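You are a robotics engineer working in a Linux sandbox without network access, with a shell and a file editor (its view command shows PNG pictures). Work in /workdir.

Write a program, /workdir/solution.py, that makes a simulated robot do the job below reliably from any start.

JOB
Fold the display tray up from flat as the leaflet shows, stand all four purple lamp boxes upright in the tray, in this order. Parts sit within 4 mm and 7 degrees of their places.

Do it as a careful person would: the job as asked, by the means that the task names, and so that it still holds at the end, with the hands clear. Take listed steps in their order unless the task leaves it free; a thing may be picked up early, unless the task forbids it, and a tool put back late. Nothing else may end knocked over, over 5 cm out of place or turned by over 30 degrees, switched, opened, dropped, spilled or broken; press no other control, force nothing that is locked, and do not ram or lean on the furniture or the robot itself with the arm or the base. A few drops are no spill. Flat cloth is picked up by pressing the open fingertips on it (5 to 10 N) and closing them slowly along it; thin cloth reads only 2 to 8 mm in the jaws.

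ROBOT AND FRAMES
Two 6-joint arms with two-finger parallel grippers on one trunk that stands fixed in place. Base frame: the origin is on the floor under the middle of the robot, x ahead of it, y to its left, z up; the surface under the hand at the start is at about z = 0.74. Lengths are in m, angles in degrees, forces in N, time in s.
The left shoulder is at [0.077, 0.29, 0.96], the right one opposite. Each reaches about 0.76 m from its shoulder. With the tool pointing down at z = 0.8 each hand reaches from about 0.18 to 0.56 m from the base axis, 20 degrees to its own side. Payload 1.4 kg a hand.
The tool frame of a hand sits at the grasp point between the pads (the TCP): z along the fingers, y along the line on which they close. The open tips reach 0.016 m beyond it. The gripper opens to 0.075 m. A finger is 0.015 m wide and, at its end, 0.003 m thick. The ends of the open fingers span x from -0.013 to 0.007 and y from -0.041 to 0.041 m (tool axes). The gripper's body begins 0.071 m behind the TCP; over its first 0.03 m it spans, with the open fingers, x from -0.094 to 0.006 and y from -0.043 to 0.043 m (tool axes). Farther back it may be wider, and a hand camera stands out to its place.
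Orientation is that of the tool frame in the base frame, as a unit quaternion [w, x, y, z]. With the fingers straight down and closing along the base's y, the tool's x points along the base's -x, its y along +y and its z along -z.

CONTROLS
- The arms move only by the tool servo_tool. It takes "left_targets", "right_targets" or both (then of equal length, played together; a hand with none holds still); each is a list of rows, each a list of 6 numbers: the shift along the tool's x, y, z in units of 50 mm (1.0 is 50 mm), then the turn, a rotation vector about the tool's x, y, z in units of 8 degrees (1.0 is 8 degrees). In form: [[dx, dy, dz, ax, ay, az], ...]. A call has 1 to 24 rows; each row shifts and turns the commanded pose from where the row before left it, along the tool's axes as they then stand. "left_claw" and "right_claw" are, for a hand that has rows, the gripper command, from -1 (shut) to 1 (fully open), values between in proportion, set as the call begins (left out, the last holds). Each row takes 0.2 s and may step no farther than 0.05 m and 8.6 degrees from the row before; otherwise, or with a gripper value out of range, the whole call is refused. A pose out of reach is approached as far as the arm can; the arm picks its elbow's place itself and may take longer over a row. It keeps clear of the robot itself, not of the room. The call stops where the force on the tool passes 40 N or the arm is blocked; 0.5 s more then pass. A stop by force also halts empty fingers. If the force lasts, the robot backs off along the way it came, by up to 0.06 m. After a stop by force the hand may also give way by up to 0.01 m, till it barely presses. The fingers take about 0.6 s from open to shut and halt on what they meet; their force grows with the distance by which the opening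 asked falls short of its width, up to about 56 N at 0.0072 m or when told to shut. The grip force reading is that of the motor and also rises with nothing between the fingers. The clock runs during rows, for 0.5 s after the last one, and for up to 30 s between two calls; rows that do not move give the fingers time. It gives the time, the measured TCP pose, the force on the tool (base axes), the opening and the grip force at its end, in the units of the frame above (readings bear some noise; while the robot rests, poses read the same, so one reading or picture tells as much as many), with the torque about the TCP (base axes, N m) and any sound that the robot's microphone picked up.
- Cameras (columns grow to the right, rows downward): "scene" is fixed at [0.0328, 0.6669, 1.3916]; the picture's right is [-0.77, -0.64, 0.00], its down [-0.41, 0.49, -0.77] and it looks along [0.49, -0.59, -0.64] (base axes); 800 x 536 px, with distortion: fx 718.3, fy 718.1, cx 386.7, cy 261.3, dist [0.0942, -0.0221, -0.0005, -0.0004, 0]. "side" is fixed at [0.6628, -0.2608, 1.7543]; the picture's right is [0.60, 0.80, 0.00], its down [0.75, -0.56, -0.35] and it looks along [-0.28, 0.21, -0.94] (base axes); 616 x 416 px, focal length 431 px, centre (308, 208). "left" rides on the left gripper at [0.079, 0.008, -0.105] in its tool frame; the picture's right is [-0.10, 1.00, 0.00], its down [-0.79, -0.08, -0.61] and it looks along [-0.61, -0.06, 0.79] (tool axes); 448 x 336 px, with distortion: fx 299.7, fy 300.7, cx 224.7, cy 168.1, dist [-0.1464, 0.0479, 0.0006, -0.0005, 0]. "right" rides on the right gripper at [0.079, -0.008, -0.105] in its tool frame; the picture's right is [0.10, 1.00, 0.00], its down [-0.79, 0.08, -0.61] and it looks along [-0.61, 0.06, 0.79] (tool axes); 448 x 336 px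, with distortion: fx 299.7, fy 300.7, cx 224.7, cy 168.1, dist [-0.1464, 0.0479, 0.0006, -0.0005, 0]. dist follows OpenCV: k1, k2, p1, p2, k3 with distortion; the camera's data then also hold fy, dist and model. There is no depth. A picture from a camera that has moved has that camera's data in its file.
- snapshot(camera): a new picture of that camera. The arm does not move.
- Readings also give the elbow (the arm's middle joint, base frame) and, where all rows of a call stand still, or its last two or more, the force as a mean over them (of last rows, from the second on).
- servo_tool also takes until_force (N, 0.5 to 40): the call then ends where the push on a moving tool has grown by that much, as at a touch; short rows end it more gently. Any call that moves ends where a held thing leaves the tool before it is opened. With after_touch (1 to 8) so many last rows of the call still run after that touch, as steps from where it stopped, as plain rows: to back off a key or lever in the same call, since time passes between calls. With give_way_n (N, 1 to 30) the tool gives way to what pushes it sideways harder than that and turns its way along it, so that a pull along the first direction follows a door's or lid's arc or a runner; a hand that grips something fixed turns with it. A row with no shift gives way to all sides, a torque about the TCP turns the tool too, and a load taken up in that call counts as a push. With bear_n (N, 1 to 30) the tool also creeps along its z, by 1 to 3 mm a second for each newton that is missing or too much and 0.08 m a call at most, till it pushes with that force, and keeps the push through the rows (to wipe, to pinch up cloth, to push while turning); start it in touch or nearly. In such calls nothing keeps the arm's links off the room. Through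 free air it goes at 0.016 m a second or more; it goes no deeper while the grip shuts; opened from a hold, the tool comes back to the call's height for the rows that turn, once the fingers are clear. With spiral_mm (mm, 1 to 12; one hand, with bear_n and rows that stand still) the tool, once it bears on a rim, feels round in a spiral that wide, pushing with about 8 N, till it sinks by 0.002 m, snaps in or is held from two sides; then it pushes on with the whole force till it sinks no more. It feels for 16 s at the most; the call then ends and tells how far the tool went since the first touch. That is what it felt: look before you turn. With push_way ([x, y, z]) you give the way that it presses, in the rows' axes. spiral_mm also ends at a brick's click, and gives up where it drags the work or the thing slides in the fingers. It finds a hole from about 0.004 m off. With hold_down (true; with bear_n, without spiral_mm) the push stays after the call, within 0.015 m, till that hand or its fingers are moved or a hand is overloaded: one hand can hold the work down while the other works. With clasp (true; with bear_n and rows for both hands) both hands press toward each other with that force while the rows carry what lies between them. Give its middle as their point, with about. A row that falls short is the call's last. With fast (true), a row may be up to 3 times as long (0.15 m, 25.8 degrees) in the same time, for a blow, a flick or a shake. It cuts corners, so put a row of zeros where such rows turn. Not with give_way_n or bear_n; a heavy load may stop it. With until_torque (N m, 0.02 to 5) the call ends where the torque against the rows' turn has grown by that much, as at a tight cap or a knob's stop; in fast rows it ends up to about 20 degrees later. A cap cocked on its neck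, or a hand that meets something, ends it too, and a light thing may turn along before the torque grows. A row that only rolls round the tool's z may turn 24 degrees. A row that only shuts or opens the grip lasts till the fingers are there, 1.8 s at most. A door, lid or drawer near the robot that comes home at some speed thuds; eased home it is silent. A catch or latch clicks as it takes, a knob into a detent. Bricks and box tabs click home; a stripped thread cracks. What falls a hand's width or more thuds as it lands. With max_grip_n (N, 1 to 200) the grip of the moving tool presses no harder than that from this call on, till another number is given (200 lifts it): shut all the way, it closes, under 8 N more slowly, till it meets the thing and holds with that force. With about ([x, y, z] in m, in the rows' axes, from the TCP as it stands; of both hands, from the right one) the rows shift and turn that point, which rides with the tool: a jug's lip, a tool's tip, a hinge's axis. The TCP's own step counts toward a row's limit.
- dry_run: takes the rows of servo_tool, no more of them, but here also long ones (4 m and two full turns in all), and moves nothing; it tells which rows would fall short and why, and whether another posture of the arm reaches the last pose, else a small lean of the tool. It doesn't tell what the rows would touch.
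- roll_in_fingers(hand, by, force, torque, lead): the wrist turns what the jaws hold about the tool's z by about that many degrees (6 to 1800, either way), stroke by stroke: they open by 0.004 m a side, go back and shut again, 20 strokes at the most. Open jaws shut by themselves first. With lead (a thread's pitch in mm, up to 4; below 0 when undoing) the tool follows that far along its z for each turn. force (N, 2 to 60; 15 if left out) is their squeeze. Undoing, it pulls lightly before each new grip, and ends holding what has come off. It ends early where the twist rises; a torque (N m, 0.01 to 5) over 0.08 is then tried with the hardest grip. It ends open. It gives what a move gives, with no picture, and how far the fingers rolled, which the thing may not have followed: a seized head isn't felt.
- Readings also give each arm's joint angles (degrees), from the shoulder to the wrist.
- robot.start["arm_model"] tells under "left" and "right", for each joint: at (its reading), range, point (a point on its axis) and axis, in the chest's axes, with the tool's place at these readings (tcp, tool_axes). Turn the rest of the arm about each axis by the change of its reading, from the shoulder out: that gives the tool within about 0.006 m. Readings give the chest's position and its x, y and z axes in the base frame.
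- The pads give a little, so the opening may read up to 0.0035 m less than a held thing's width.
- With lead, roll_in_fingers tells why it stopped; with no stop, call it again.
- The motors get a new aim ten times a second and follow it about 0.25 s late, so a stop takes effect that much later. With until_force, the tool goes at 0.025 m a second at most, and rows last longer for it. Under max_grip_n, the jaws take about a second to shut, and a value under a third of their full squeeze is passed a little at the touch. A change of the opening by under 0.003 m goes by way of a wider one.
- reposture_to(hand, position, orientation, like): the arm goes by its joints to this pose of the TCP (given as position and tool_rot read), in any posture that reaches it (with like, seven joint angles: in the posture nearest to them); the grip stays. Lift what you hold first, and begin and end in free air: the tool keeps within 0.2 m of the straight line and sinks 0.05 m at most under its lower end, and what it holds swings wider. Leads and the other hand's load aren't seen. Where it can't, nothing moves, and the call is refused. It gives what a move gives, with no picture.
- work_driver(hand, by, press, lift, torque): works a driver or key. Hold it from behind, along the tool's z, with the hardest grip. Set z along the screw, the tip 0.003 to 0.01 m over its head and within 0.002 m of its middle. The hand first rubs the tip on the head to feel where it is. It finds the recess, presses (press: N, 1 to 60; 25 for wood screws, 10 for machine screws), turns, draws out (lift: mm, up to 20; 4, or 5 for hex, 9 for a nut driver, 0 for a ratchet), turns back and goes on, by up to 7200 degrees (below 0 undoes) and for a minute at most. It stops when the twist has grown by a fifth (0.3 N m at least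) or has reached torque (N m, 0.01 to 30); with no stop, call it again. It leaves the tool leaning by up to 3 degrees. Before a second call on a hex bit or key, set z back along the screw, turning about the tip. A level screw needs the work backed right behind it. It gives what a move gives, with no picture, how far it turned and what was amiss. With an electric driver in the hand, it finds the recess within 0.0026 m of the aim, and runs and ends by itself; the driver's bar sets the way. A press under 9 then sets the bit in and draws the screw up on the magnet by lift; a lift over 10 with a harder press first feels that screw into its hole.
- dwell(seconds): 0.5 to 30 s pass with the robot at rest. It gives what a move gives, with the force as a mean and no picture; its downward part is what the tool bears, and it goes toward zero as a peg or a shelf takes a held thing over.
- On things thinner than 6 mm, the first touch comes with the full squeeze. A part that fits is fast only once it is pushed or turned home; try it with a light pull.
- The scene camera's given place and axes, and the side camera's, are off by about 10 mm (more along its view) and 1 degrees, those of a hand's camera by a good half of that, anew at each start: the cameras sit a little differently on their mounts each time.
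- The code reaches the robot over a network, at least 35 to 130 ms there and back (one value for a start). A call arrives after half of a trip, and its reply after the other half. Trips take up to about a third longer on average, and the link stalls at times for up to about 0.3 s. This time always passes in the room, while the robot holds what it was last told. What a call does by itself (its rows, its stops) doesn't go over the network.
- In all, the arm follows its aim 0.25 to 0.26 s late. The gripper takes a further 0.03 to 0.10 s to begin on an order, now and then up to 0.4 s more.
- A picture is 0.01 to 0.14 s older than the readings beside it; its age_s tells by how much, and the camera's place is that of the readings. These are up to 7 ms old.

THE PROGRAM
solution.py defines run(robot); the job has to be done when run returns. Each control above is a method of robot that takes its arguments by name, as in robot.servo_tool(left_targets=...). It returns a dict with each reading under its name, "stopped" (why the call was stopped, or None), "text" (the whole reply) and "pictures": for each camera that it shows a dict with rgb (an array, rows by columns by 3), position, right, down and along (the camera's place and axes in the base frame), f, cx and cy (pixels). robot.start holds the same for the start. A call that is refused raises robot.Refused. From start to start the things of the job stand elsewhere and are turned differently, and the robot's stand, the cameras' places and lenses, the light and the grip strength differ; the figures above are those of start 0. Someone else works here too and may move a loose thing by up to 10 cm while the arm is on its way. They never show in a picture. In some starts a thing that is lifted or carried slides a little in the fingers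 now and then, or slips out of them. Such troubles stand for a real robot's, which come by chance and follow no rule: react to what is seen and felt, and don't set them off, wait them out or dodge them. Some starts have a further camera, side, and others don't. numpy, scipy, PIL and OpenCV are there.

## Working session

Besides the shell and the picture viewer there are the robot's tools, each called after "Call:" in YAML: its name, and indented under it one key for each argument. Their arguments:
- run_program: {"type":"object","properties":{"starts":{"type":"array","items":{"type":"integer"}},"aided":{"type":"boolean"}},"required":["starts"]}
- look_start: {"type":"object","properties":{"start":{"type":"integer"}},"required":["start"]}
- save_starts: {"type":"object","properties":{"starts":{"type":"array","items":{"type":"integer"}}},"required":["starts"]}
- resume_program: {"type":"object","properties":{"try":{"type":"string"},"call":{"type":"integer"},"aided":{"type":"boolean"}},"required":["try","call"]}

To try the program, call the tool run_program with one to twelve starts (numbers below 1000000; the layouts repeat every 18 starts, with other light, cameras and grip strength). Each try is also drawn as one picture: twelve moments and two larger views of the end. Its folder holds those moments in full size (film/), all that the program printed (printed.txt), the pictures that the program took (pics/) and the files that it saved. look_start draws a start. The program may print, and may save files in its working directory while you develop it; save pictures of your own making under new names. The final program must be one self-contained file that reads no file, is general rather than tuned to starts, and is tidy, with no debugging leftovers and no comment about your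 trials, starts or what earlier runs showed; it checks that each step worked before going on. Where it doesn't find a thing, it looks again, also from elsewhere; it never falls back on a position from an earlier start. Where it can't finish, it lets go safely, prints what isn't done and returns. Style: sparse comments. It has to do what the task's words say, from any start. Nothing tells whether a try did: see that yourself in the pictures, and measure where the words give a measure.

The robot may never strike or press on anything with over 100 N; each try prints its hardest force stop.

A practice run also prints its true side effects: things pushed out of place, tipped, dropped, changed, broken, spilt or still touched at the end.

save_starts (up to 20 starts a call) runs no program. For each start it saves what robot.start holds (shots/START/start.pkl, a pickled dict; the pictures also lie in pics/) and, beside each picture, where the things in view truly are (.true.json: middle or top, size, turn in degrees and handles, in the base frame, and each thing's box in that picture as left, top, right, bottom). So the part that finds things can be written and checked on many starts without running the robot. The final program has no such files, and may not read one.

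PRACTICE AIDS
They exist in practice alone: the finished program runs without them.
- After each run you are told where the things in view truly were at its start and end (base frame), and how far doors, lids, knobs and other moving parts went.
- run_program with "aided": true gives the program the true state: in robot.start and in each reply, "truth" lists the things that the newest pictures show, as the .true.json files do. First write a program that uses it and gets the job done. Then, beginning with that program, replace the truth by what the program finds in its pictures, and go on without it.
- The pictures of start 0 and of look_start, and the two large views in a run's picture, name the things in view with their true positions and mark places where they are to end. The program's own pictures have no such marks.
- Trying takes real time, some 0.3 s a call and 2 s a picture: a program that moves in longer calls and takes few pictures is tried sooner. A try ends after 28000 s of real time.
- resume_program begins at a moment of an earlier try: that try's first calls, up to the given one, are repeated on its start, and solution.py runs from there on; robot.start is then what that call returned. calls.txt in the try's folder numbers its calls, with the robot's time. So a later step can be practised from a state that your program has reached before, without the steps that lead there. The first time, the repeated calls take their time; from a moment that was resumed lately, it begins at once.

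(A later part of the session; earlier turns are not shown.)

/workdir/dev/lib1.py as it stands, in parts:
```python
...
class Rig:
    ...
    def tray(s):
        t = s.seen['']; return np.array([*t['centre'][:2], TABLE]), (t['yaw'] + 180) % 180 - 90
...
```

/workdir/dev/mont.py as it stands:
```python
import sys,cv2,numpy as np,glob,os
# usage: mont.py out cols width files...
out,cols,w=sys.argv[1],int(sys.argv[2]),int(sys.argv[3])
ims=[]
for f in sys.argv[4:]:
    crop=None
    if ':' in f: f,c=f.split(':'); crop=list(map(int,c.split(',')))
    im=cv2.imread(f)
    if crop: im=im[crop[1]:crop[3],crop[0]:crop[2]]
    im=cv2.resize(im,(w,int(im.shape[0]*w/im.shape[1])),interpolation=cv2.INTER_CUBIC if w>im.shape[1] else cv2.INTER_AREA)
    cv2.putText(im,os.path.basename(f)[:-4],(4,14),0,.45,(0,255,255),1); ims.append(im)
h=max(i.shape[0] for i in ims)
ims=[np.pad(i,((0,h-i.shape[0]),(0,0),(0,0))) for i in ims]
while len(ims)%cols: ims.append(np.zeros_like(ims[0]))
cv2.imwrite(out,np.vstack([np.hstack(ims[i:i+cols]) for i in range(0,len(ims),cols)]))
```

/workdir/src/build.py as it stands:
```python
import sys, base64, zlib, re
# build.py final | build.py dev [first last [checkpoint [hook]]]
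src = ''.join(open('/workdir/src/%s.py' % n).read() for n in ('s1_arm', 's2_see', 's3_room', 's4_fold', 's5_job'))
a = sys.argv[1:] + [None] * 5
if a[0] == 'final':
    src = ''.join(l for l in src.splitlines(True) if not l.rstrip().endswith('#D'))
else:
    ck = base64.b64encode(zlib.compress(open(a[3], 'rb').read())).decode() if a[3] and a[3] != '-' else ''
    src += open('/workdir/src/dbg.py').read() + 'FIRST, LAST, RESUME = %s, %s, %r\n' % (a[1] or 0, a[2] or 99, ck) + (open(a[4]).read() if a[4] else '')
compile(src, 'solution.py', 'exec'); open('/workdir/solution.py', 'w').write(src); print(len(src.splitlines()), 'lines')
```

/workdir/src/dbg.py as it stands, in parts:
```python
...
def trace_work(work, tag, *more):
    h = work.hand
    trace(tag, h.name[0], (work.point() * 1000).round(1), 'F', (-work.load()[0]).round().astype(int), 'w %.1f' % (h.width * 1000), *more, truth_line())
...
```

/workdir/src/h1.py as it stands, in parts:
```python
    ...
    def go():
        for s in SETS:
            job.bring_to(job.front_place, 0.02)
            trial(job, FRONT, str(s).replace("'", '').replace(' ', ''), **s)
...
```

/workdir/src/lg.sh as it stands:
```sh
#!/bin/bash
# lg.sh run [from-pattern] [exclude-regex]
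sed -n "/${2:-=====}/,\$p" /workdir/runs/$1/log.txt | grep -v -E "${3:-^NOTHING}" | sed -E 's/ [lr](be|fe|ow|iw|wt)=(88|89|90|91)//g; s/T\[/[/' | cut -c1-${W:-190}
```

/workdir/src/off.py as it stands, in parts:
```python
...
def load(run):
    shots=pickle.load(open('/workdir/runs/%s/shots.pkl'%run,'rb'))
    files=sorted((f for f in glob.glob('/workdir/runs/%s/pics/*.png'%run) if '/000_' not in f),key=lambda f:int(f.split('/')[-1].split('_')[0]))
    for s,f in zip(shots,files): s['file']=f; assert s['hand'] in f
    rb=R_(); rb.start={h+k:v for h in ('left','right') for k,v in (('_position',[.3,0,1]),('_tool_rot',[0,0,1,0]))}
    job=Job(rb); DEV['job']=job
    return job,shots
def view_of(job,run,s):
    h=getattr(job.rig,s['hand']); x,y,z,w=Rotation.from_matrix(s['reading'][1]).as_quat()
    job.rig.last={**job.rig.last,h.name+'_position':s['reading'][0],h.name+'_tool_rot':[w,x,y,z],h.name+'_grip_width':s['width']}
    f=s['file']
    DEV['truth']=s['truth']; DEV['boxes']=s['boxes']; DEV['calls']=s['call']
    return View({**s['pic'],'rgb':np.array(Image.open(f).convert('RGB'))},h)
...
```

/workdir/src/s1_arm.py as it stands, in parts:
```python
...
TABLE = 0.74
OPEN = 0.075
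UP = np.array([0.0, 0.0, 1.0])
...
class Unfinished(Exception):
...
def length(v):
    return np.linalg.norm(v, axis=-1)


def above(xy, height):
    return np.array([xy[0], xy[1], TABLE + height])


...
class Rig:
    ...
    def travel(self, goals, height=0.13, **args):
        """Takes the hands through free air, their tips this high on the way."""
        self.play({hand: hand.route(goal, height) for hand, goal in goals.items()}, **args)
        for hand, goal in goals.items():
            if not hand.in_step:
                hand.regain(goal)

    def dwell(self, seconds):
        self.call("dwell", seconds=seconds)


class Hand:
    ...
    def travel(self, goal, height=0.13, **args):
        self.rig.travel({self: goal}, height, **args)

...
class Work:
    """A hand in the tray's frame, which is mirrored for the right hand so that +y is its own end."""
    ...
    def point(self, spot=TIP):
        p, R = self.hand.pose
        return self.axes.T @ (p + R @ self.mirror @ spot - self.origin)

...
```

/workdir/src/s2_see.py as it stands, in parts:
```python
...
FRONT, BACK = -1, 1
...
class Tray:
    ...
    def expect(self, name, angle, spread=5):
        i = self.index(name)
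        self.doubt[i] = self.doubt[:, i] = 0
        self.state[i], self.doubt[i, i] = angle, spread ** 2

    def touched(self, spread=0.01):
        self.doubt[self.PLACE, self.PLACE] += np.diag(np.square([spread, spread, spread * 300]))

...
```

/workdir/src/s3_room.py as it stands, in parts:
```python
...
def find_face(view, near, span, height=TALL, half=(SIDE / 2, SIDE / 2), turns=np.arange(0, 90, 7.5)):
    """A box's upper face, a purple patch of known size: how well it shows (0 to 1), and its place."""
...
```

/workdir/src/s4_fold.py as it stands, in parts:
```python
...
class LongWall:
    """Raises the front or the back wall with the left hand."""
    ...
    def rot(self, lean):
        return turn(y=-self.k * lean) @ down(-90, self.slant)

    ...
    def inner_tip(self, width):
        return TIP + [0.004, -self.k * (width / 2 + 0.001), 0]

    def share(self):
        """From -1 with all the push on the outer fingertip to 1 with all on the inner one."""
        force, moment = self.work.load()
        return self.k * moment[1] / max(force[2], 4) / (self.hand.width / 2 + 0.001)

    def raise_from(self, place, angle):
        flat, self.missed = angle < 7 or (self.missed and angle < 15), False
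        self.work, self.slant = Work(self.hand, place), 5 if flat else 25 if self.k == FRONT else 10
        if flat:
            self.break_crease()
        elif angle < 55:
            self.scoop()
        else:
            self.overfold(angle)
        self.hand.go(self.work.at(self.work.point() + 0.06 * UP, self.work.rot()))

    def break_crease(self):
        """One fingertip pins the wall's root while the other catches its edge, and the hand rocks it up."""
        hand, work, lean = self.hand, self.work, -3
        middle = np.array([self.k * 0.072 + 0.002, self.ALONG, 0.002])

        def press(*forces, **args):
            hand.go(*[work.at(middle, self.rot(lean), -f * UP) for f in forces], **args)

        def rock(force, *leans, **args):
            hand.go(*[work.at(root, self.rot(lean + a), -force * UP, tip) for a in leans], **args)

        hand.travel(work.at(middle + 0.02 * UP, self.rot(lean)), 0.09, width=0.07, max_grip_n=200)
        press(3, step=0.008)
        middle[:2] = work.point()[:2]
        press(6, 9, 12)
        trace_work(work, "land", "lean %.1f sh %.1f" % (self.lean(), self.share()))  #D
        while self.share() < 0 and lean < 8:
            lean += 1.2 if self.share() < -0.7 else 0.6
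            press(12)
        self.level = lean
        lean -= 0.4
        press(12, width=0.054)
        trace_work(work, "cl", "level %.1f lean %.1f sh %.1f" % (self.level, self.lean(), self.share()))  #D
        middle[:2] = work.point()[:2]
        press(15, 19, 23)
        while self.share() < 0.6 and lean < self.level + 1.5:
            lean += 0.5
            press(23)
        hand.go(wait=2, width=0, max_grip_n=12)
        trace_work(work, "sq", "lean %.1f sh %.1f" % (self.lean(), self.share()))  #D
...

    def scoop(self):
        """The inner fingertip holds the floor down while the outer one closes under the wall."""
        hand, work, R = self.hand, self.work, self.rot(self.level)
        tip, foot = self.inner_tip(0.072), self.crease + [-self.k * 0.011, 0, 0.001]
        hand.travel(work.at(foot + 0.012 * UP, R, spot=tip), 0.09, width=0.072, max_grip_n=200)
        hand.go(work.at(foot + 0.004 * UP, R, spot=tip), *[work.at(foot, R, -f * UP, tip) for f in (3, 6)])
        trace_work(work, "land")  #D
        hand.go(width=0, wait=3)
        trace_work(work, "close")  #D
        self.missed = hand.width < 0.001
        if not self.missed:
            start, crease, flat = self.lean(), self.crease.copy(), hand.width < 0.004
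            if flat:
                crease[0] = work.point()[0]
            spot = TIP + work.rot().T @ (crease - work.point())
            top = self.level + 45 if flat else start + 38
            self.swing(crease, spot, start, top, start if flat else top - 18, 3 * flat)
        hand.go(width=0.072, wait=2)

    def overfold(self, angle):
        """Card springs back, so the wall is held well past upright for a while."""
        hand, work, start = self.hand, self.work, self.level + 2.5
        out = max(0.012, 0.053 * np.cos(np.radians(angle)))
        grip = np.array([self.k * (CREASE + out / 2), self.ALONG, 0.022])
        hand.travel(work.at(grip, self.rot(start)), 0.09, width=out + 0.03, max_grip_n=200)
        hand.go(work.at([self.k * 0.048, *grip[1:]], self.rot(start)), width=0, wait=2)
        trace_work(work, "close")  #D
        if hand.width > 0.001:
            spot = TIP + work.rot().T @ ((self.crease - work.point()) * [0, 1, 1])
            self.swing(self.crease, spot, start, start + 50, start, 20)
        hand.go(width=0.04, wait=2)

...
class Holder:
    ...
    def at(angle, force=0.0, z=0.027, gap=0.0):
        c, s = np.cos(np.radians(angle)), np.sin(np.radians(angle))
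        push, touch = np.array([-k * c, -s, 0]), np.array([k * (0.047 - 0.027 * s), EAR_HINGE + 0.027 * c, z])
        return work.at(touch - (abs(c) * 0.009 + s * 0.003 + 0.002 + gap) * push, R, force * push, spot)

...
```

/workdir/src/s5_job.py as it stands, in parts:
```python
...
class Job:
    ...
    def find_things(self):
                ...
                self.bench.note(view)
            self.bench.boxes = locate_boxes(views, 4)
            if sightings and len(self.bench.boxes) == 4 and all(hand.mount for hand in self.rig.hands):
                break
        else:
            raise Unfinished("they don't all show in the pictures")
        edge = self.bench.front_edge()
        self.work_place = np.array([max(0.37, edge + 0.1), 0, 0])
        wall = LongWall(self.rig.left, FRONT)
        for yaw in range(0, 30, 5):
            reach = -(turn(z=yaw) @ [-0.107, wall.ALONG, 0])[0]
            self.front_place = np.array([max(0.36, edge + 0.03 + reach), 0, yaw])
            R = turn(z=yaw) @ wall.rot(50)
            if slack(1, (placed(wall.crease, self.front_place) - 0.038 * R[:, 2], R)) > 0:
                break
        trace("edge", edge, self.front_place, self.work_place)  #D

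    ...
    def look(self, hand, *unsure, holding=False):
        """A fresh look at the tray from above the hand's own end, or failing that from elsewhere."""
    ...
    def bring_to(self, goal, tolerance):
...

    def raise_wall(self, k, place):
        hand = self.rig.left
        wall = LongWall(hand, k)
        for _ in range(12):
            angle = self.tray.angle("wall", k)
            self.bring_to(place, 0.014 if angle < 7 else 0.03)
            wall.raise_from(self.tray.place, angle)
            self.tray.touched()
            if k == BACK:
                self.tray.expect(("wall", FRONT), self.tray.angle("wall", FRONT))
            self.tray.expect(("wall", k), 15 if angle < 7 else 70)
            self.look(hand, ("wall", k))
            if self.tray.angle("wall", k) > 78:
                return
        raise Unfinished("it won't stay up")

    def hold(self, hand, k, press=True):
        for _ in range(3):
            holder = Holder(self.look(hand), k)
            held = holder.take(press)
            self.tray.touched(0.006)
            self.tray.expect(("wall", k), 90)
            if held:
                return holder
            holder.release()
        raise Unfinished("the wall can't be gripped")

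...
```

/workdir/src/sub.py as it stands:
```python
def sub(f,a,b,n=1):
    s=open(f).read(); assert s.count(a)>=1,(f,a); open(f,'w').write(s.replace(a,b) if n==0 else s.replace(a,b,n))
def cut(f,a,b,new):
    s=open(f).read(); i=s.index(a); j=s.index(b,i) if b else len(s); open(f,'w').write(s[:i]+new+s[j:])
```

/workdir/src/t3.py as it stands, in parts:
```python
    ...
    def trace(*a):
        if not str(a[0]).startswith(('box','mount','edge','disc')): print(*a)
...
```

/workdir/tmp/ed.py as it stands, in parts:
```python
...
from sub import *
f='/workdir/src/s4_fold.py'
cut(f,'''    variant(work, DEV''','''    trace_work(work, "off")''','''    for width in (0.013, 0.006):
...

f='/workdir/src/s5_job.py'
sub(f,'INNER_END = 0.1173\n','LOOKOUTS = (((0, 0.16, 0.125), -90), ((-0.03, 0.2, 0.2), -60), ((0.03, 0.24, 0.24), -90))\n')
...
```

```bash
cd /workdir/src; python3 - <<'E'
from sub import *
cut('s4_fold.py',"    def share(self):","    def scoop(self):",'''    def raise_from(self, place, angle):
        flat, self.missed = angle < 11 or (self.missed and angle < 25), False
        self.work, self.slant = Work(self.hand, place), 5 if flat else 25 if self.k == FRONT else 10
        if flat:
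            self.break_crease()
        elif angle < 55:
            self.scoop()
        else:
            self.overfold(angle)
        self.hand.go(self.work.at(self.work.point() + 0.06 * UP, self.work.rot()))

    def break_crease(self):
        """One fingertip pins the floor while the other catches the wall's edge, and the hand rocks it up."""
        hand, work, lean = self.hand, self.work, self.level
        middle = np.array([self.k * 0.069, self.ALONG, 0.002])

        def press(*forces, **args):
            hand.go(*[work.at(middle, self.rot(lean), -f * UP) for f in forces], **args)

        def rock(force, *leans, **args):
            hand.go(*[work.at(root, self.rot(lean + a), -force * UP, tip) for a in leans], **args)

        hand.travel(work.at(middle + 0.02 * UP, self.rot(lean)), 0.09, width=OPEN, max_grip_n=200)
        press(3, step=0.008)
        middle[:2] = work.point()[:2]
        press(8, 13, 18, 23)
        trace_work(work, "land", "lean %.1f" % self.lean())  #D
        # Pressed down, the soft wrist gives way toward the lean at which both tips bear.
        for _ in range(2):
            lean = self.lean() + 0.4
            press(23)
        press(23, wait=3, width=0, max_grip_n=10)
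        trace_work(work, "sq", "cmd %.1f lean %.1f" % (lean, self.lean()))  #D
        tip = self.inner_tip(hand.width)
        root = np.r_[work.point(tip)[:2], 0.002]
        for grip, leans in ((10, [3]), (15, [3, 7]), (21, [7, 13, 19]), (21, [26, 32])):
            if hand.width > 0.044:
                rock(26, *leans, width=0, max_grip_n=grip)
                trace_work(work, "rock", grip, leans)  #D
        if hand.width > 0.044:
            hand.rig.dwell(3)
            trace_work(work, "rocked")  #D
            rock(12, 24, 16)
        self.level = self.level - 1 if self.level > -3.5 else -1.0
        hand.go(work.at(root + 0.004 * UP, self.rot(self.lean()), spot=tip), width=OPEN, wait=1, max_grip_n=200)

''')
sub('s4_fold.py',"hand, work, R = self.hand, self.work, self.rot(self.level)","hand, work, R = self.hand, self.work, self.rot(-2)")
sub('s4_fold.py',"self.level + 45 if flat","43 if flat")
sub('s4_fold.py',"self.hand, self.work, self.level + 2.5","self.hand, self.work, 0.5")
cut('s5_job.py',"        wall = LongWall(self.rig.left, FRONT)\n        for yaw","        trace(\"edge\"","        self.front_place = np.array([max(0.385, edge + 0.16), 0, 20])\n")
cut('s5_job.py',"    def raise_wall(self","    def hold(self",'''    def raise_wall(self, k, place):
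        hand = self.rig.left
        wall = LongWall(hand, k)
        for _ in range(16):
            angle = self.tray.angle("wall", k)
            if angle > 55:
                place = np.r_[min(place[0], self.work_place[0] + 0.015), place[1:]]
            self.bring_to(place, 0.014 if angle < 11 else 0.03)
            wall.raise_from(self.tray.place, angle)
            self.tray.touched()
            if k == BACK:
                self.tray.expect(("wall", FRONT), self.tray.angle("wall", FRONT))
            self.tray.expect(("wall", k), 15 if angle < 11 else 70)
            self.look(hand, ("wall", k))
            if self.tray.angle("wall", k) > 78:
                return
        raise Unfinished("it won't stay up")

''')
E
python3 build.py dev 0 4
```

```text
1460 lines
```

```bash
cd /workdir/src; W=150 bash lg.sh 045_start2 "clearing" | head -70
```

```text
17/18 ===== clearing room to work |  [0.488, -0.172, 38, 0] [-0.6 -0.7  0.3  0.7  1.7 -0.5  0.1 -0.5 -0.2] [-1.3  0.  -0.4  3.5  2.4 -0.3  0.8 -0.8  0
20/33 face 1.00 [ 0.508 -0.47  67.5  ] err [-12.6  -5.7] yaw -0 z 0.788 tilt 0
20/33 plan right yaw -23 lean 12 (array([ 0.505, -0.505]), np.float64(-24.73430252905246))
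22/35 face 1.00 [ 0.508 -0.47  67.5  ] err [-12.6  -5.7] yaw -0 z 0.788 tilt 0
25/39 took 0.61 [ 0.508 -0.47  66.   ] [0.014 0.295 2.138] 0.0528 err [-12.6  -5.7] yaw -2 z 0.789 tilt 0
28/44 reach -0.004 [  0.506  -0.503 -24.734] [-0.3  0.2 -4.3] err [-12.2  -6.1] yaw -1 z 0.789 tilt 0
31/46 parked 1.00 [  0.506  -0.502 -24.734] err [-12.4  -5.4] yaw -1 z 0.788 tilt 0
33/49 face 1.00 [ 0.412 -0.367 27.   ] err [-14.   -1.7] yaw 0 z 0.788 tilt 0
33/49 plan right yaw -63 lean 12 (array([ 0.4  , -0.505]), np.float64(-31.087505323479938))
35/52 face 0.95 [ 0.413 -0.368 27.   ] err [-12.6  -3.1] yaw 0 z 0.788 tilt 0
38/56 took 0.58 [ 0.413 -0.368 27.   ] [-1.067 -0.293  3.164] 0.0528 err [-12.6  -2.9] yaw 0 z 0.789 tilt 0
41/61 reach -0.004 [  0.399  -0.505 -31.088] [ 0.6  0.6 -4.9] err [-15.2  -4.3] yaw -0 z 0.789 tilt 0
44/64 parked 0.90 [  0.4    -0.504 -31.088] err [-12.6  -2.9] yaw -0 z 0.788 tilt 0
47/71 face 1.00 [ 0.622  0.05  54.   ] err [ 0.3 -1.6] yaw -2 z 0.788 tilt 0
47/71 plan left yaw -36 lean 45 (array([0.58 , 0.215]), np.float64(-9.283552805261245))
49/73 face 0.92 [ 0.627  0.05  55.5  ] err [ 4.9 -2.5] yaw -0 z 0.788 tilt 0
69/97 box score 0.42 [0.485 0.075]
69/97 box score 0.40 [ 0.525 -0.51 ]
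69/97 box score 0.24 [0.62  0.035]
69/97 box score 0.19 [ 0.385 -0.485]
72/104 face 0.95 [ 0.398 -0.505 58.5  ] err [-15.3  -3.6] yaw -0 z 0.788 tilt 0
72/104 plan right yaw -31 lean 12 (array([ 0.385, -0.505]), np.float64(-32.24246783912327))
74/106 face 0.90 [ 0.4   -0.505 58.5  ] err [-13.   -4.3] yaw -0 z 0.788 tilt 0
77/110 took 0.47 [ 0.4   -0.505 57.   ] [0.217 0.353 2.317] 0.0525 err [-13.8  -5.3] yaw -2 z 0.789 tilt 0
80/115 reach -0.004 [  0.386  -0.502 -32.242] [-1.1 -0.  -9.8] err [-13.8  -4.2] yaw -1 z 0.790 tilt 3
83/118 parked 0.89 [  0.389  -0.502 -30.742] err [-13.8  -3.2] yaw 0 z 0.788 tilt 0
86/125 face 1.00 [ 0.623  0.05  55.5  ] err [ 0. -2.] yaw -0 z 0.788 tilt 0
86/125 plan left yaw -34 lean 45 (array([0.58 , 0.215]), np.float64(-9.283552805261245))
88/127 face 0.86 [ 0.629  0.048 55.5  ] err [ 6.  -3.6] yaw -0 z 0.788 tilt 0
108/152 box score 0.42 [0.485 0.075]
108/152 box score 0.39 [ 0.525 -0.51 ]
108/152 box score 0.25 [0.62 0.04]
108/152 box score 0.24 [ 0.38  -0.485]
111/158 face 0.97 [ 0.387 -0.502 58.5  ] err [-16.3  -2.6] yaw -0 z 0.788 tilt 0
111/158 plan right yaw -32 lean 12 (array([ 0.385, -0.505]), np.float64(-32.24246783912327))
113/160 face 0.87 [ 0.389 -0.503 58.5  ] err [-14.  -4.] yaw -0 z 0.788 tilt 0
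116/164 took 0.47 [ 0.39  -0.502 57.   ] [-2.053 -0.298  1.315] 0.0525 err [-13.3  -4.3] yaw -2 z 0.788 tilt 0
119/169 reach -0.004 [  0.384  -0.502 -32.242] [ 0.2 -0.3 -3.9] err [-13.   -3.9] yaw -0 z 0.789 tilt 0
122/172 parked 0.90 [  0.385  -0.5   -32.242] err [-12.3  -2.3] yaw -0 z 0.788 tilt 0
125/179 face 1.00 [ 0.623  0.05  55.5  ] err [ 0.  -2.6] yaw -2 z 0.788 tilt 0
125/179 plan left yaw -34 lean 45 (array([0.58 , 0.215]), np.float64(-9.283552805261245))
127/181 face 0.99 [ 0.628  0.05  55.5  ] err [ 5.3 -3.3] yaw -2 z 0.788 tilt 0
147/206 box score 0.42 [0.485 0.07 ]
147/206 box score 0.39 [ 0.525 -0.51 ]
147/206 box score 0.24 [ 0.38  -0.485]
147/206 box score 0.24 [0.61  0.055]
150/213 face 0.96 [ 0.381 -0.501 57.   ] err [-16.3  -2.7] yaw -1 z 0.788 tilt 0
150/213 plan right yaw -33 lean 12 (array([ 0.385, -0.505]), np.float64(-32.24246783912327))
152/215 face 0.86 [ 0.383 -0.502 57.   ] err [-14.   -4.3] yaw -1 z 0.788 tilt 0
155/219 took 0.48 [ 0.384 -0.502 58.5  ] [ 0.054 -0.454  1.672] 0.0528 err [-13.3  -4.1] yaw 0 z 0.789 tilt 0
158/224 reach -0.004 [  0.384  -0.504 -32.242] [-0.6  1.3 -3.6] err [-12.3  -4.2] yaw -1 z 0.789 tilt 0
161/227 parked 0.90 [  0.383  -0.504 -32.242] err [-13.   -3.5] yaw -1 z 0.788 tilt 0
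164/234 face 0.99 [ 0.623  0.05  55.5  ] err [-0.3 -2.6] yaw -2 z 0.788 tilt 0
164/234 plan left yaw -34 lean 45 (array([0.58 , 0.215]), np.float64(-9.283552805261245))
166/236 face 0.90 [ 0.629  0.049 55.5  ] err [ 5.7 -4.2] yaw -2 z 0.788 tilt 0
186/260 box score 0.42 [0.485 0.07 ]
186/260 box score 0.38 [ 0.525 -0.51 ]
186/260 box score 0.25 [0.615 0.055]
186/260 box score 0.23 [ 0.38 -0.49]
189/266 face 0.99 [ 0.623  0.051 55.5  ] err [-0.7 -2.4] yaw -2 z 0.788 tilt 0
189/266 plan left yaw -34 lean 45 (array([0.58 , 0.215]), np.float64(-9.283552805261245))
191/268 face 0.91 [ 0.629  0.05  57.   ] err [ 5.3 -3.3] yaw 0 z 0.788 tilt 0
211/293 box score 0.42 [0.485 0.07 ]
211/293 box score 0.38 [ 0.525 -0.51 ]
211/293 box score 0.25 [0.615 0.055]
211/293 box score 0.22 [ 0.38 -0.49]
211/293 ===== end |  [0.488, -0.172, 38, 0] [-0.6 -0.7  0.3  0.7  1.7 -0.5  0.1 -0.5 -0.2] [-1.3  0.  -0.4  3.5  2.4 -0.3  0.8 -0.8  0.3]
```

```bash
cd /workdir/src; python3 - <<'E'
exec(open('/workdir/src/off.py').read())
fs=[]
for run in ('045_start2','045_start4','045_start7','045_start1'):
    job,shots=load(run)
    t=[s for s in shots if s['by'][0]=='take']
    print(run,[(s['call'],s['hand'][0]) for s in t])
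    fs+= [t[2]['file']] if run[-1]=='2' else [t[-1]['file']]
job,shots=load('045_start2'); fs+=[s['file'] for s in shots if s['call'] in (49,25)]
import os; os.system('python3 /workdir/dev/mont.py /workdir/tmp/m.png 3 420 '+' '.join(fs))
E
```

```text
045_start2 [(25, 'r'), (38, 'r'), (52, 'l'), (77, 'r'), (91, 'l'), (116, 'r'), (130, 'l'), (155, 'r'), (169, 'l'), (194, 'l')]
045_start4 [(25, 'l'), (40, 'r'), (312, 'l'), (339, 'r'), (366, 'r'), (393, 'r'), (420, 'r'), (447, 'r'), (474, 'r'), (501, 'r'), (528, 'r'), (555, 'r'), (582, 'r'), (606, 'l'), (633, 'l'), (660, 'l'), (687, 'l'), (714, 'l')]
045_start7 [(25, 'r'), (39, 'l'), (52, 'l'), (401, 'r'), (428, 'r'), (455, 'r'), (482, 'r'), (506, 'l'), (530, 'r'), (557, 'r'), (584, 'r'), (611, 'r'), (638, 'r'), (665, 'r'), (692, 'r'), (719, 'r'), (746, 'r'), (773, 'r'), (800, 'r')]
045_start1 [(25, 'r'), (38, 'r'), (53, 'l'), (68, 'l'), (594, 'l'), (614, 'l'), (635, 'l'), (657, 'l'), (703, 'l'), (727, 'l'), (749, 'l'), (775, 'r'), (799, 'r'), (821, 'r')]
```

View /workdir/tmp/m.png

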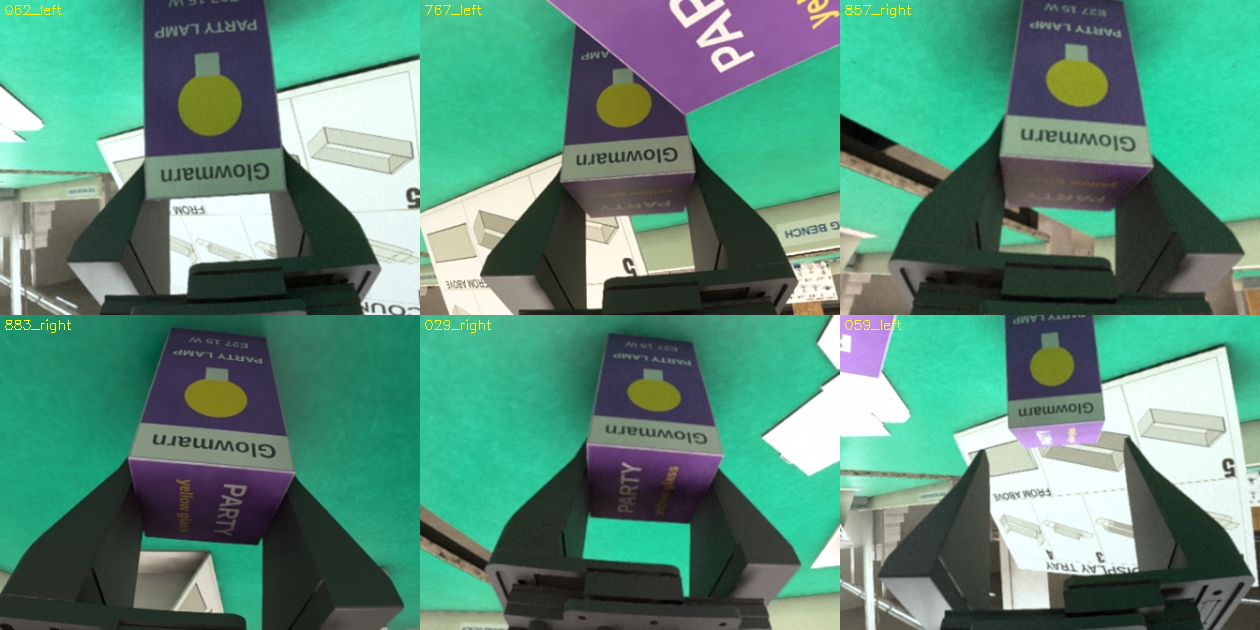

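```bash
cd /workdir/src; cat > t4.py <<'E'
exec(open('/workdir/src/off.py').read())
for run in ('045_start1','045_start2','045_start3','045_start4','045_start5','045_start7'):
    job,shots=load(run); n=0; prev=None
    for s in shots:
        if s['by'][0]=='pick': prev=s
        if s['by'][0] not in('take','steady'): continue
        n+=1
        if n>(14 if run[-1]=='1' else 4): break
        job.tray.state=s['state']; h=getattr(job.rig,s['hand']); h.mount=s['mount']; h.errors=s['state'][job.tray.slots[h]]
        v=view_of(job,run,s); rgb=np.array(Image.open(s['file']).convert('RGB'))
        # undistorted colours
        r,g=v.red,v.light; b=(r-v.brown*(r+30))/(1+v.brown+1e-9)
        y=np.uint8((b<0.55*r)&(r>0.6*g)&(r>40)&(v.valid>0)); cnt,lab,st,cen=cv2.connectedComponentsWithStats(y); i=1+st[1:,4].argmax()
        ray=v.R@np.r_[(cen[i]-v.centre)/v.focal,1]; p,R=h.pose; head=-R[:,0]*[1,1,0]; head/=length(head)
        lean=np.degrees(np.arcsin(R[:,2]@head))
        pv=view_of(job,run,prev); sc,pl=find_face(pv,np.r_[p[:2],0],0.02)
        sc2,pl2=find_face(v,pl,0.016)
        t=((above(pl,0)-0.027*head-v.p)@head)/(ray@head); q=v.p+t*ray
        t2=((above(pl2,0)-0.027*head-v.p)@head)/(ray@head); q2=v.p+t2*ray
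        m=lab==i
        print(run[-1],s['call'],s['by'][0],s['hand'][0],'lean %.0f'%lean,cen[i].round(1),st[i,4],sorted(st[1:,4])[-2:-1],'rgb',[int(c[m].mean()) for c in (r,g,b)],'z %.1f  z2 %.1f (%.2f) side %.1f'%((q[2]-TABLE)*1e3,(q2[2]-TABLE)*1e3,sc2,np.cross(head,q-p)[2]*1e3))
E
python3 t4.py
```

```text
1 25 take r lean 12 [250.  104.1] 2180 [np.int32(239)] rgb [114, 110, 31] z 62.9  z2 62.6 (0.56) side -0.1
1 38 take r lean 12 [250.1 101.1] 2211 [np.int32(181)] rgb [97, 109, 27] z 61.6  z2 61.6 (0.38) side -0.1Traceback (most recent call last):
  File "/workdir/src/t4.py", line 13, in <module>
    y=np.uint8((b<0.55*r)&(r>0.6*g)&(r>40)&(v.valid>0)); cnt,lab,st,cen=cv2.connectedComponentsWithStats(y); i=1+st[1:,4].argmax()
                                                                                                                 ~~~~~~~~~~~~~~~^^
ValueError: attempt to get argmax of an empty sequence
```

```bash
cd /workdir/src; python3 - <<'E'
exec(open('/workdir/src/off.py').read())
fs=[]
for run in ('045_start1','045_start2','045_start3','045_start4','045_start5','045_start7'):
    job,shots=load(run)
    t=[s for s in shots if s['by'][0] in('take',)]
    fs+=[s['file'] for s in t[:4]]
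import os; os.system('python3 /workdir/dev/mont.py /workdir/tmp/m.png 6 210 '+' '.join(fs))
E
```

```text
(no output)
```

View /workdir/tmp/m.png

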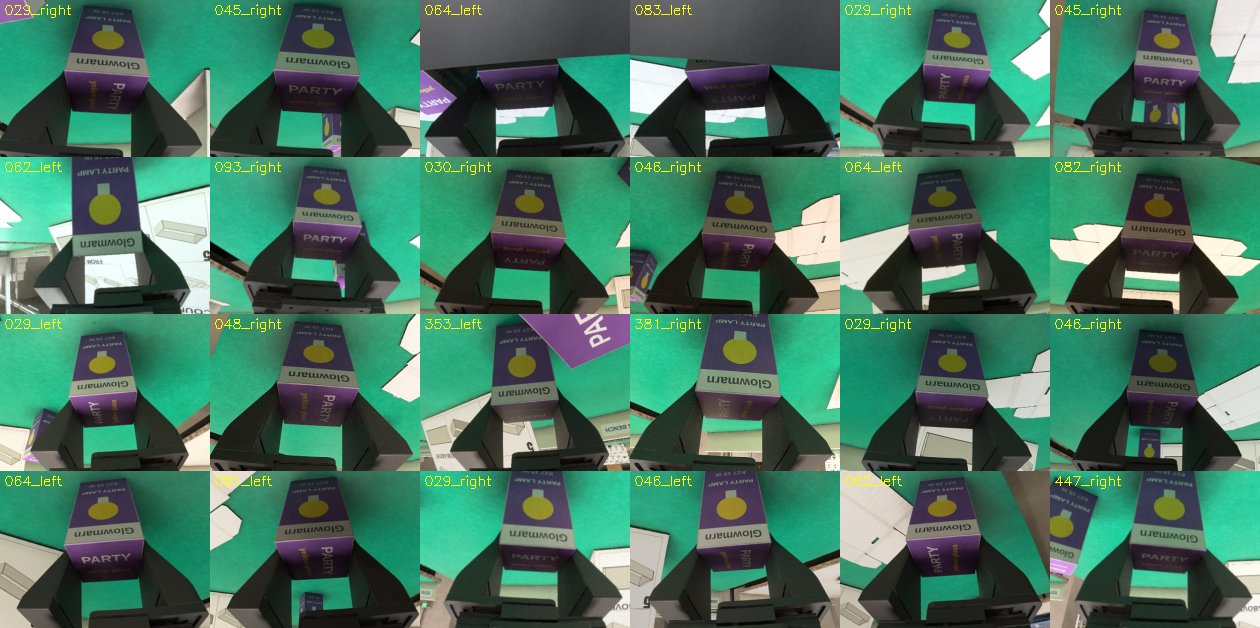

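```bash
cd /workdir/src; sed -i 's/; i=1+st\[1:,4\].argmax()/\n        if cnt<2: continue\n        i=1+st[1:,4].argmax()/; s/sorted(st\[1:,4\])\[-2:-1\]/np.sort(st[1:,4])[-2:-1]/' t4.py; python3 t4.py
```

```text
1 25 take r lean 12 [250.  104.1] 2180 [239] rgb [114, 110, 31] z 62.9  z2 62.6 (0.56) side -0.1
1 38 take r lean 12 [250.1 101.1] 2211 [181] rgb [97, 109, 27] z 61.6  z2 61.6 (0.38) side -0.1
1 68 take l lean 12 [217.2 202.5] 11 [8] rgb [46, 37, 24] z 111.3  z2 110.4 (0.45) side -1.6
1 594 take l lean 12 [226.1  94.5] 1979 [1561] rgb [121, 130, 39] z 64.0  z2 61.5 (0.54) side -0.1
1 598 steady l lean 12 [226.2  94.4] 2000 [22] rgb [105, 103, 33] z 94.6  z2 120.0 (0.21) side -4.9
1 614 take l lean 12 [226.7  94.3] 1931 [1724] rgb [104, 111, 32] z 63.7  z2 62.3 (0.47) side 0.0
1 619 steady l lean 12 [226.8  94.3] 1935 [33] rgb [121, 119, 40] z 94.7  z2 86.8 (0.16) side -4.5
1 635 take l lean 12 [463.4  66.1] 2237 [1957] rgb [118, 115, 31] z 62.7  z2 62.3 (0.48) side 81.6
1 640 steady l lean 12 [226.1  88.8] 1962 [33] rgb [122, 120, 41] z 89.2  z2 84.1 (0.20) side -4.8
1 657 take l lean 12 [471.4  66.1] 2169 [1946] rgb [130, 127, 34] z 61.9  z2 61.7 (0.49) side 85.2
1 662 steady l lean 12 [226.5  79.5] 1514 [52] rgb [121, 130, 43] z 80.1  z2 86.7 (0.28) side -4.9
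1 703 take l lean 25 [225.6  93.8] 3081 [17] rgb [114, 122, 34] z 61.9  z2 60.3 (0.59) side 0.2
1 708 steady l lean 25 [225.5  93.7] 3118 [56] rgb [122, 118, 37] z 106.2  z2 116.0 (0.31) side -3.3
2 25 take r lean 12 [269.7 103.9] 1507 [102] rgb [121, 127, 33] z 61.0  z2 61.0 (0.61) side 0.4
2 38 take r lean 12 [269.2 105.6] 1449 [491] rgb [134, 122, 35] z 61.1  z2 62.2 (0.59) side 0.5
2 52 take l lean 45 [243.5 130.9] 3437 [] rgb [116, 129, 32] z 62.4  z2 64.0 (0.00) side 0.3
2 77 take r lean 12 [269.3 103.1] 1523 [4] rgb [121, 118, 33] z 61.5  z2 61.3 (0.47) side 0.1
3 25 take r lean 12 [253.3 119.5] 1945 [264] rgb [103, 96, 23] z 62.4  z2 61.8 (0.46) side 0.4
3 38 take r lean 12 [253.1 121.9] 1906 [326] rgb [89, 81, 18] z 61.8  z2 61.9 (0.43) side 0.4
3 52 take l lean 12 [237.6 108.5] 1620 [194] rgb [80, 81, 19] z 59.8  z2 64.4 (0.42) side -0.1
3 66 take r lean 12 [251.4 128.6] 2018 [436] rgb [89, 69, 14] z 63.1  z2 60.5 (0.28) side 0.1
4 25 take l lean 12 [237.3 127.8] 1645 [105] rgb [147, 138, 36] z 61.3  z2 62.9 (0.50) side -0.0
4 40 take r lean 12 [251.6 104.1] 2036 [215] rgb [110, 101, 27] z 62.8  z2 62.8 (0.43) side 0.0
4 312 take l lean 25 [237.2 130.3] 2269 [553] rgb [112, 107, 27] z 63.1  z2 77.7 (0.03) side 0.1
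4 339 take r lean 25 [253.9  97.9] 3122 [215] rgb [130, 137, 37] z 62.1  z2 61.1 (0.18) side 0.1
5 25 take r lean 12 [259.3 124.3] 1805 [9] rgb [95, 100, 22] z 63.1  z2 61.5 (0.43) side -0.4
5 39 take r lean 12 [260.3 125.1] 1776 [412] rgb [71, 73, 17] z 62.1  z2 62.1 (0.39) side 0.1
5 53 take l lean 12 [239.8 103.7] 1963 [25] rgb [128, 116, 30] z 62.8  z2 93.4 (0.59) side -0.5
5 67 take l lean 12 [240.5  99.4] 1960 [205] rgb [88, 77, 18] z 60.7  z2 62.3 (0.47) side -0.2
7 25 take r lean 25 [271.9  97.2] 2597 [] rgb [144, 143, 43] z 62.7  z2 60.6 (0.33) side -0.4
7 39 take l lean 25 [236.4  98. ] 2520 [100] rgb [154, 134, 42] z 62.3  z2 62.9 (0.42) side 0.2
7 52 take l lean 12 [237.5  98.2] 1786 [198] rgb [128, 112, 29] z 63.6  z2 61.8 (0.69) side 0.2
7 401 take r lean 25 [274.8  98. ] 2545 [2313] rgb [117, 133, 36] z 62.3  z2 61.4 (0.29) side 0.5
```

```bash
cd /workdir/src; W=200 bash lg.sh 045_start5 "squaring" | head -40; for s in 1 4 5 7; do echo "## $s"; sed -n '/turning in/,/standing/p' ../runs/045_start$s/log.txt | grep -E "=====|STOP|REACH|EXTRA|MOVED|off|REFUSED" | sed -E 's/T\[/[/; s/ +/ /g' | cut -c1-210; done
```

```text
346/634 ===== squaring the walls | bw=91 fw=81 liw=100 lwt=79 riw=101 rwt=78 [0.352, 0.006, 4, 0] [ 0.1  0.1 -0.7 -0.9 -0.7 -1.7  0.3  0.1 -0.4] [-1.   0.1 -0.5  0.5 -0.6  0.1  0.2 -0.5  0.2]
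350/641 fit l sur 3 hits 108 sh 0.83 fw=86 lfe=85 rfe=86 bw=87 lbe=86 rbe=83 [0.363 0.000 3.0] | bw=91 fw=81 liw=100 lwt=79 riw=101 rwt=78 [0.352, 0.006, 4, 0]
352/643 fit l sur 2 hits 114 sh 0.87 fw=85 lfe=85 rfe=87 bw=87 lbe=86 rbe=83 [0.363 0.001 3.1] | bw=91 fw=81 liw=100 lwt=79 riw=101 rwt=78 [0.352, 0.006, 4, 0]
354/645 fit l sur 0 hits 116 sh 0.84 fw=85 lfe=85 rfe=87 bw=87 lbe=86 rbe=83 [0.363 0.002 3.2] | bw=91 fw=81 liw=100 lwt=79 riw=101 rwt=78 [0.352, 0.006, 4, 0]
357/650 hold l [-49.4  39.2  16.6] F [  1  -1 -20] w 2.0 | bw=91 fw=81 liw=100 lwt=79 riw=101 rwt=78 [0.355, 0.007, 5, 1]
360/654 released l [-47.9  65.9 114.3] F [1 0 3] w 45.2 | bw=91 fw=81 liw=100 lwt=79 riw=101 rwt=78 [0.355, 0.007, 5, 0]
362/656 fit l sur 0 hits 116 sh 0.86 fw=86 lfe=85 rfe=87 bw=87 lbe=86 rbe=83 [0.365 0.002 3.8] | bw=91 fw=81 liw=100 lwt=79 riw=101 rwt=78 [0.355, 0.007, 5, 0]
364/658 fit l sur 1 hits 116 sh 0.87 fw=85 lfe=85 rfe=87 bw=87 lbe=86 rbe=83 [0.366 0.003 3.9] | bw=91 fw=81 liw=100 lwt=79 riw=101 rwt=78 [0.355, 0.007, 5, 0]
367/664 hold l [-50.2  37.2  16.6] F [  1   0 -19] w 2.0 | bw=91 fw=81 liw=100 lwt=79 riw=101 rwt=78 [0.357, 0.008, 5, 1]
370/669 released l [-47.5  64.5 114.9] F [-1  3  1] w 45.2 | bw=91 fw=81 liw=100 lwt=79 riw=101 rwt=78 [0.357, 0.008, 5, 0]
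372/671 fit l sur 0 hits 117 sh 0.88 fw=85 lfe=85 rfe=87 bw=87 lbe=86 rbe=83 [0.367 0.004 4.2] | bw=91 fw=81 liw=100 lwt=79 riw=101 rwt=78 [0.357, 0.008, 5, 0]
374/673 fit l sur 0 hits 120 sh 0.86 fw=85 lfe=85 rfe=87 bw=87 lbe=86 rbe=83 [0.367 0.004 4.2] | bw=91 fw=81 liw=100 lwt=79 riw=101 rwt=78 [0.357, 0.008, 5, 0]
377/678 hold l [-49.1  37.8  15.7] F [  0   1 -20] w 2.0 | bw=91 fw=81 liw=100 lwt=79 riw=101 rwt=78 [0.359, 0.008, 6, 1]
380/683 released l [-48.3  64.7 113.8] F [0 2 2] w 44.9 | bw=91 fw=81 liw=100 lwt=79 riw=101 rwt=78 [0.36, 0.009, 6, 0]
382/685 fit l sur 0 hits 117 sh 0.89 fw=85 lfe=85 rfe=87 bw=87 lbe=86 rbe=83 [0.370 0.005 5.0] | bw=91 fw=81 liw=100 lwt=79 riw=101 rwt=78 [0.36, 0.009, 6, 0]
384/687 fit l sur 0 hits 116 sh 0.86 fw=85 lfe=85 rfe=87 bw=87 lbe=86 rbe=83 [0.370 0.005 5.0] | bw=91 fw=81 liw=100 lwt=79 riw=101 rwt=78 [0.36, 0.009, 6, 0]
387/692 hold l [-51.8  38.3  16.1] F [  0   2 -20] w 2.0 | bw=91 fw=81 liw=100 lwt=79 riw=101 rwt=78 [0.36, 0.009, 7, 1]
390/697 released l [-47.5  65.9 113.7] F [0 1 3] w 44.5 | bw=91 fw=81 liw=100 lwt=79 riw=101 rwt=78 [0.36, 0.009, 7, 0]
390/697 ===== end | bw=91 fw=81 liw=100 lwt=79 riw=101 rwt=78 [0.36, 0.009, 7, 0] [ 0.1  0.  -0.7 -0.7 -0.8 -1.5  0.3  0.  -0.5] [-1.   0.1 -0.5  0.5 -0.6  0.1  0.2 -0.5  0.2]
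## 1
388/672 ===== turning in the ears | bw=80 fw=81 [0.365, 0.005, 0, 0] [-1.2 0.1 -0.7 -0.6 1.1 -1. 0.1 -0.5 -0.3] [ 0.4 -0. -0.4 1.2 -2. -0.9 0.3 -0.4 -0.2]
458/848 ===== locking the end walls | bw=80 fw=84 lbe=85 lfe=84 rbe=84 rfe=85 [0.362, 0.007, 1, 0] [-1.6 0.1 -0.7 -0.6 1.1 -0.9 0. -0.4 -0.2] [ 0.3 0. -0.5 1.2 -2.5 -0.8 0.3 -0.4 -0.2]
501/907 EXTRA heard click
504/910 off r [ -7.5 119.7 96.4] F [-1 -1 2] w 40.0 | bw=80 fw=90 lbe=84 lfe=84 rbe=89 rfe=89 riw=100 row=90 rwt=79 [0.364, 0.01, 2, 0]
530/953 STOP stopped in row 4 (left hand): the held thing left the tool; the commanded pose is now the measured one
539/964 EXTRA heard click
542/967 off l [ -6.6 122.5 96.6] F [1 0 1] w 40.0 | bw=80 fw=89 lbe=89 lfe=89 liw=100 low=90 lwt=79 rbe=90 rfe=89 riw=100 row=90 rwt=79 [0.367, 0.009, 2, 0]
547/975 ===== squaring the walls | bw=80 fw=91 lbe=89 lfe=89 liw=100 low=90 lwt=79 rbe=90 rfe=89 riw=100 row=90 rwt=79 [0.367, 0.009, 2, 0] [-1.6 0.1 -0.7 -0.4 1.1 -1. 0. -0.4 -0.2] [ 0.3 0.1 -0.5 1.3 -2.7 -1. 
584/1032 ===== standing the boxes in the tray | bw=91 fw=91 lbe=89 lfe=89 liw=90 low=90 lwt=90 rbe=89 rfe=89 riw=90 row=90 rwt=89 [0.374, 0.008, 3, 0] [-1.6 -0. -0.7 -0.3 1.3 -1. 0. -0.4 -0.2] [ 0.3 -0. -0.5 1.
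## 4
135/255 ===== turning in the ears | bw=81 fw=76 [0.402, -0.01, 0, 0] [-0. 0.2 -0.2 2.9 0.4 2. -0.2 -0.3 0.3] [ 1.3 -0. 0.2 2.1 -2.6 -0.6 0.3 -0. -0.3]
206/433 ===== locking the end walls | bw=81 fw=80 lbe=85 lfe=88 rbe=83 rfe=88 [0.406, -0.011, -1, 0] [-0.4 0.2 -0.4 2.8 0.6 2.1 -0.2 -0.3 0.2] [ 1.3 0.1 -0.1 2.5 -2.7 -0.5 0.2 -0. -0.3]
227/465 STOP stopped in row 4 (right hand): the held thing left the tool; the commanded pose is now the measured one
232/471 EXTRA heard click
235/475 off r [ -7.4 123.3 98.1] F [ 1 -1 1] w 40.3 | bw=81 fw=89 lbe=84 lfe=88 rbe=89 rfe=89 riw=98 row=90 rwt=81 [0.409, -0.009, -1, 0]
263/519 STOP stopped in row 4 (left hand): the held thing left the tool; the commanded pose is now the measured one
267/524 EXTRA heard click
270/527 off l [ -4. 120.4 92.9] F [-3 2 1] w 40.3 | bw=82 fw=89 lbe=89 lfe=89 liw=99 low=90 lwt=80 rbe=89 rfe=89 riw=99 row=90 rwt=80 [0.41, -0.012, -1, 0]
275/535 ===== squaring the walls | bw=82 fw=91 lbe=89 lfe=89 liw=99 low=90 lwt=80 rbe=89 rfe=89 riw=99 row=90 rwt=80 [0.41, -0.012, -1, 0] [-0.4 0.2 -0.4 2.9 0.5 2. -0.2 -0.3 0.2] [ 1.3 0.1 -0.1 2.6 -2.8 -0.6 0
302/579 ===== standing the boxes in the tray | bw=91 fw=91 lbe=89 lfe=89 liw=90 low=90 lwt=90 rbe=89 rfe=89 riw=90 row=90 rwt=89 [0.409, -0.012, -1, 0] [-0.4 0.2 -0.4 2.9 0.6 2.1 -0.2 -0.3 0.2] [ 1.3 0. -0.1 2.
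## 5
176/321 ===== turning in the ears | bw=82 fw=80 [0.357, 0.003, 3, 0] [ 0.5 0.1 -0.6 -1. -0.8 -1.5 0.3 0. -0.3] [-1.1 -0. -0.4 0.5 -0.2 0.1 0.2 -0.5 0.2]
246/497 ===== locking the end walls | bw=84 fw=80 lbe=87 lfe=87 rbe=79 rfe=83 [0.352, 0.003, 3, 0] [ 0.1 0.1 -0.7 -1. -0.7 -1.5 0.3 0.1 -0.4] [-1. 0.1 -0.6 0.6 -0.4 0.1 0.2 -0.5 0.2]
291/557 EXTRA heard click
294/560 off r [ -7.6 120. 96.2] F [ 3 -2 1] w 40.1 | bw=91 fw=80 lbe=89 lfe=90 liw=100 low=90 lwt=80 rbe=79 rfe=83 [0.351, 0.007, 4, 0]
320/603 STOP stopped in row 4 (left hand): the held thing left the tool; the commanded pose is now the measured one
338/623 EXTRA heard click
341/626 off l [ -6. 121.5 96.4] F [ 1 -1 2] w 39.8 | bw=90 fw=81 lbe=89 lfe=90 liw=100 low=90 lwt=79 rbe=89 rfe=89 riw=101 row=90 rwt=78 [0.352, 0.006, 4, 0]
346/634 ===== squaring the walls | bw=91 fw=81 lbe=89 lfe=90 liw=100 low=90 lwt=79 rbe=89 rfe=89 riw=101 row=90 rwt=78 [0.352, 0.006, 4, 0] [ 0.1 0.1 -0.7 -0.9 -0.7 -1.7 0.3 0.1 -0.4] [-1. 0.1 -0.5 0.5 -0.6 0.1
390/697 ===== end | bw=91 fw=81 lbe=89 lfe=90 liw=100 low=90 lwt=79 rbe=89 rfe=89 riw=101 row=90 rwt=78 [0.36, 0.009, 7, 0] [ 0.1 0. -0.7 -0.7 -0.8 -1.5 0.3 0. -0.5] [-1. 0.1 -0.5 0.5 -0.6 0.1 0.2 -0.5 0.2]
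## 7
210/371 ===== turning in the ears | bw=80 fw=80 [0.413, -0.01, -1, 0] [ 0.3 0.4 -0.2 3.9 2.6 -0.2 0.2 -0.3 -0.1] [ 1.4 0. -0.4 -0.2 0.1 0.3 0.1 -0.5 -0. ]
280/549 ===== locking the end walls | bw=80 fw=81 lbe=89 lfe=88 rbe=86 rfe=82 [0.421, -0.01, -2, 0] [ 0.3 0.5 -0.5 3.7 2.8 -0.3 0.2 -0.2 -0.1] [ 1.5 0.1 -0.5 -0. 0.1 0.3 0.1 -0.5 -0.1]
325/608 EXTRA heard click
328/612 off r [ -2.9 122.1 91.8] F [0 1 2] w 39.9 | bw=80 fw=89 lbe=89 lfe=88 rbe=90 rfe=89 riw=99 row=90 rwt=80 [0.424, -0.008, -1, 0]
359/660 EXTRA heard click
362/664 off l [ -7.1 120.7 94.1] F [ 1 -1 1] w 40.1 | bw=81 fw=89 lbe=89 lfe=89 liw=97 low=90 lwt=82 rbe=90 rfe=89 riw=100 row=90 rwt=80 [0.431, -0.014, -2, 0]
366/671 ===== squaring the walls | bw=81 fw=91 lbe=89 lfe=89 liw=97 low=90 lwt=82 rbe=89 rfe=89 riw=100 row=90 rwt=80 [0.431, -0.013, -2, 0] [ 0.3 0.6 -0.5 3.9 2.9 -0.4 0.2 -0.2 -0.1] [ 1.5 -0. -0.5 -0.1 0.1 0.
392/715 ===== standing the boxes in the tray | bw=91 fw=91 lbe=89 lfe=89 liw=90 low=90 lwt=90 rbe=89 rfe=89 riw=89 row=90 rwt=90 [0.432, -0.014, -2, 0] [ 0.3 0.5 -0.6 3.8 2.9 -0.4 0.2 -0.2 -0.1] [ 1.5 -0. -0.5 
```

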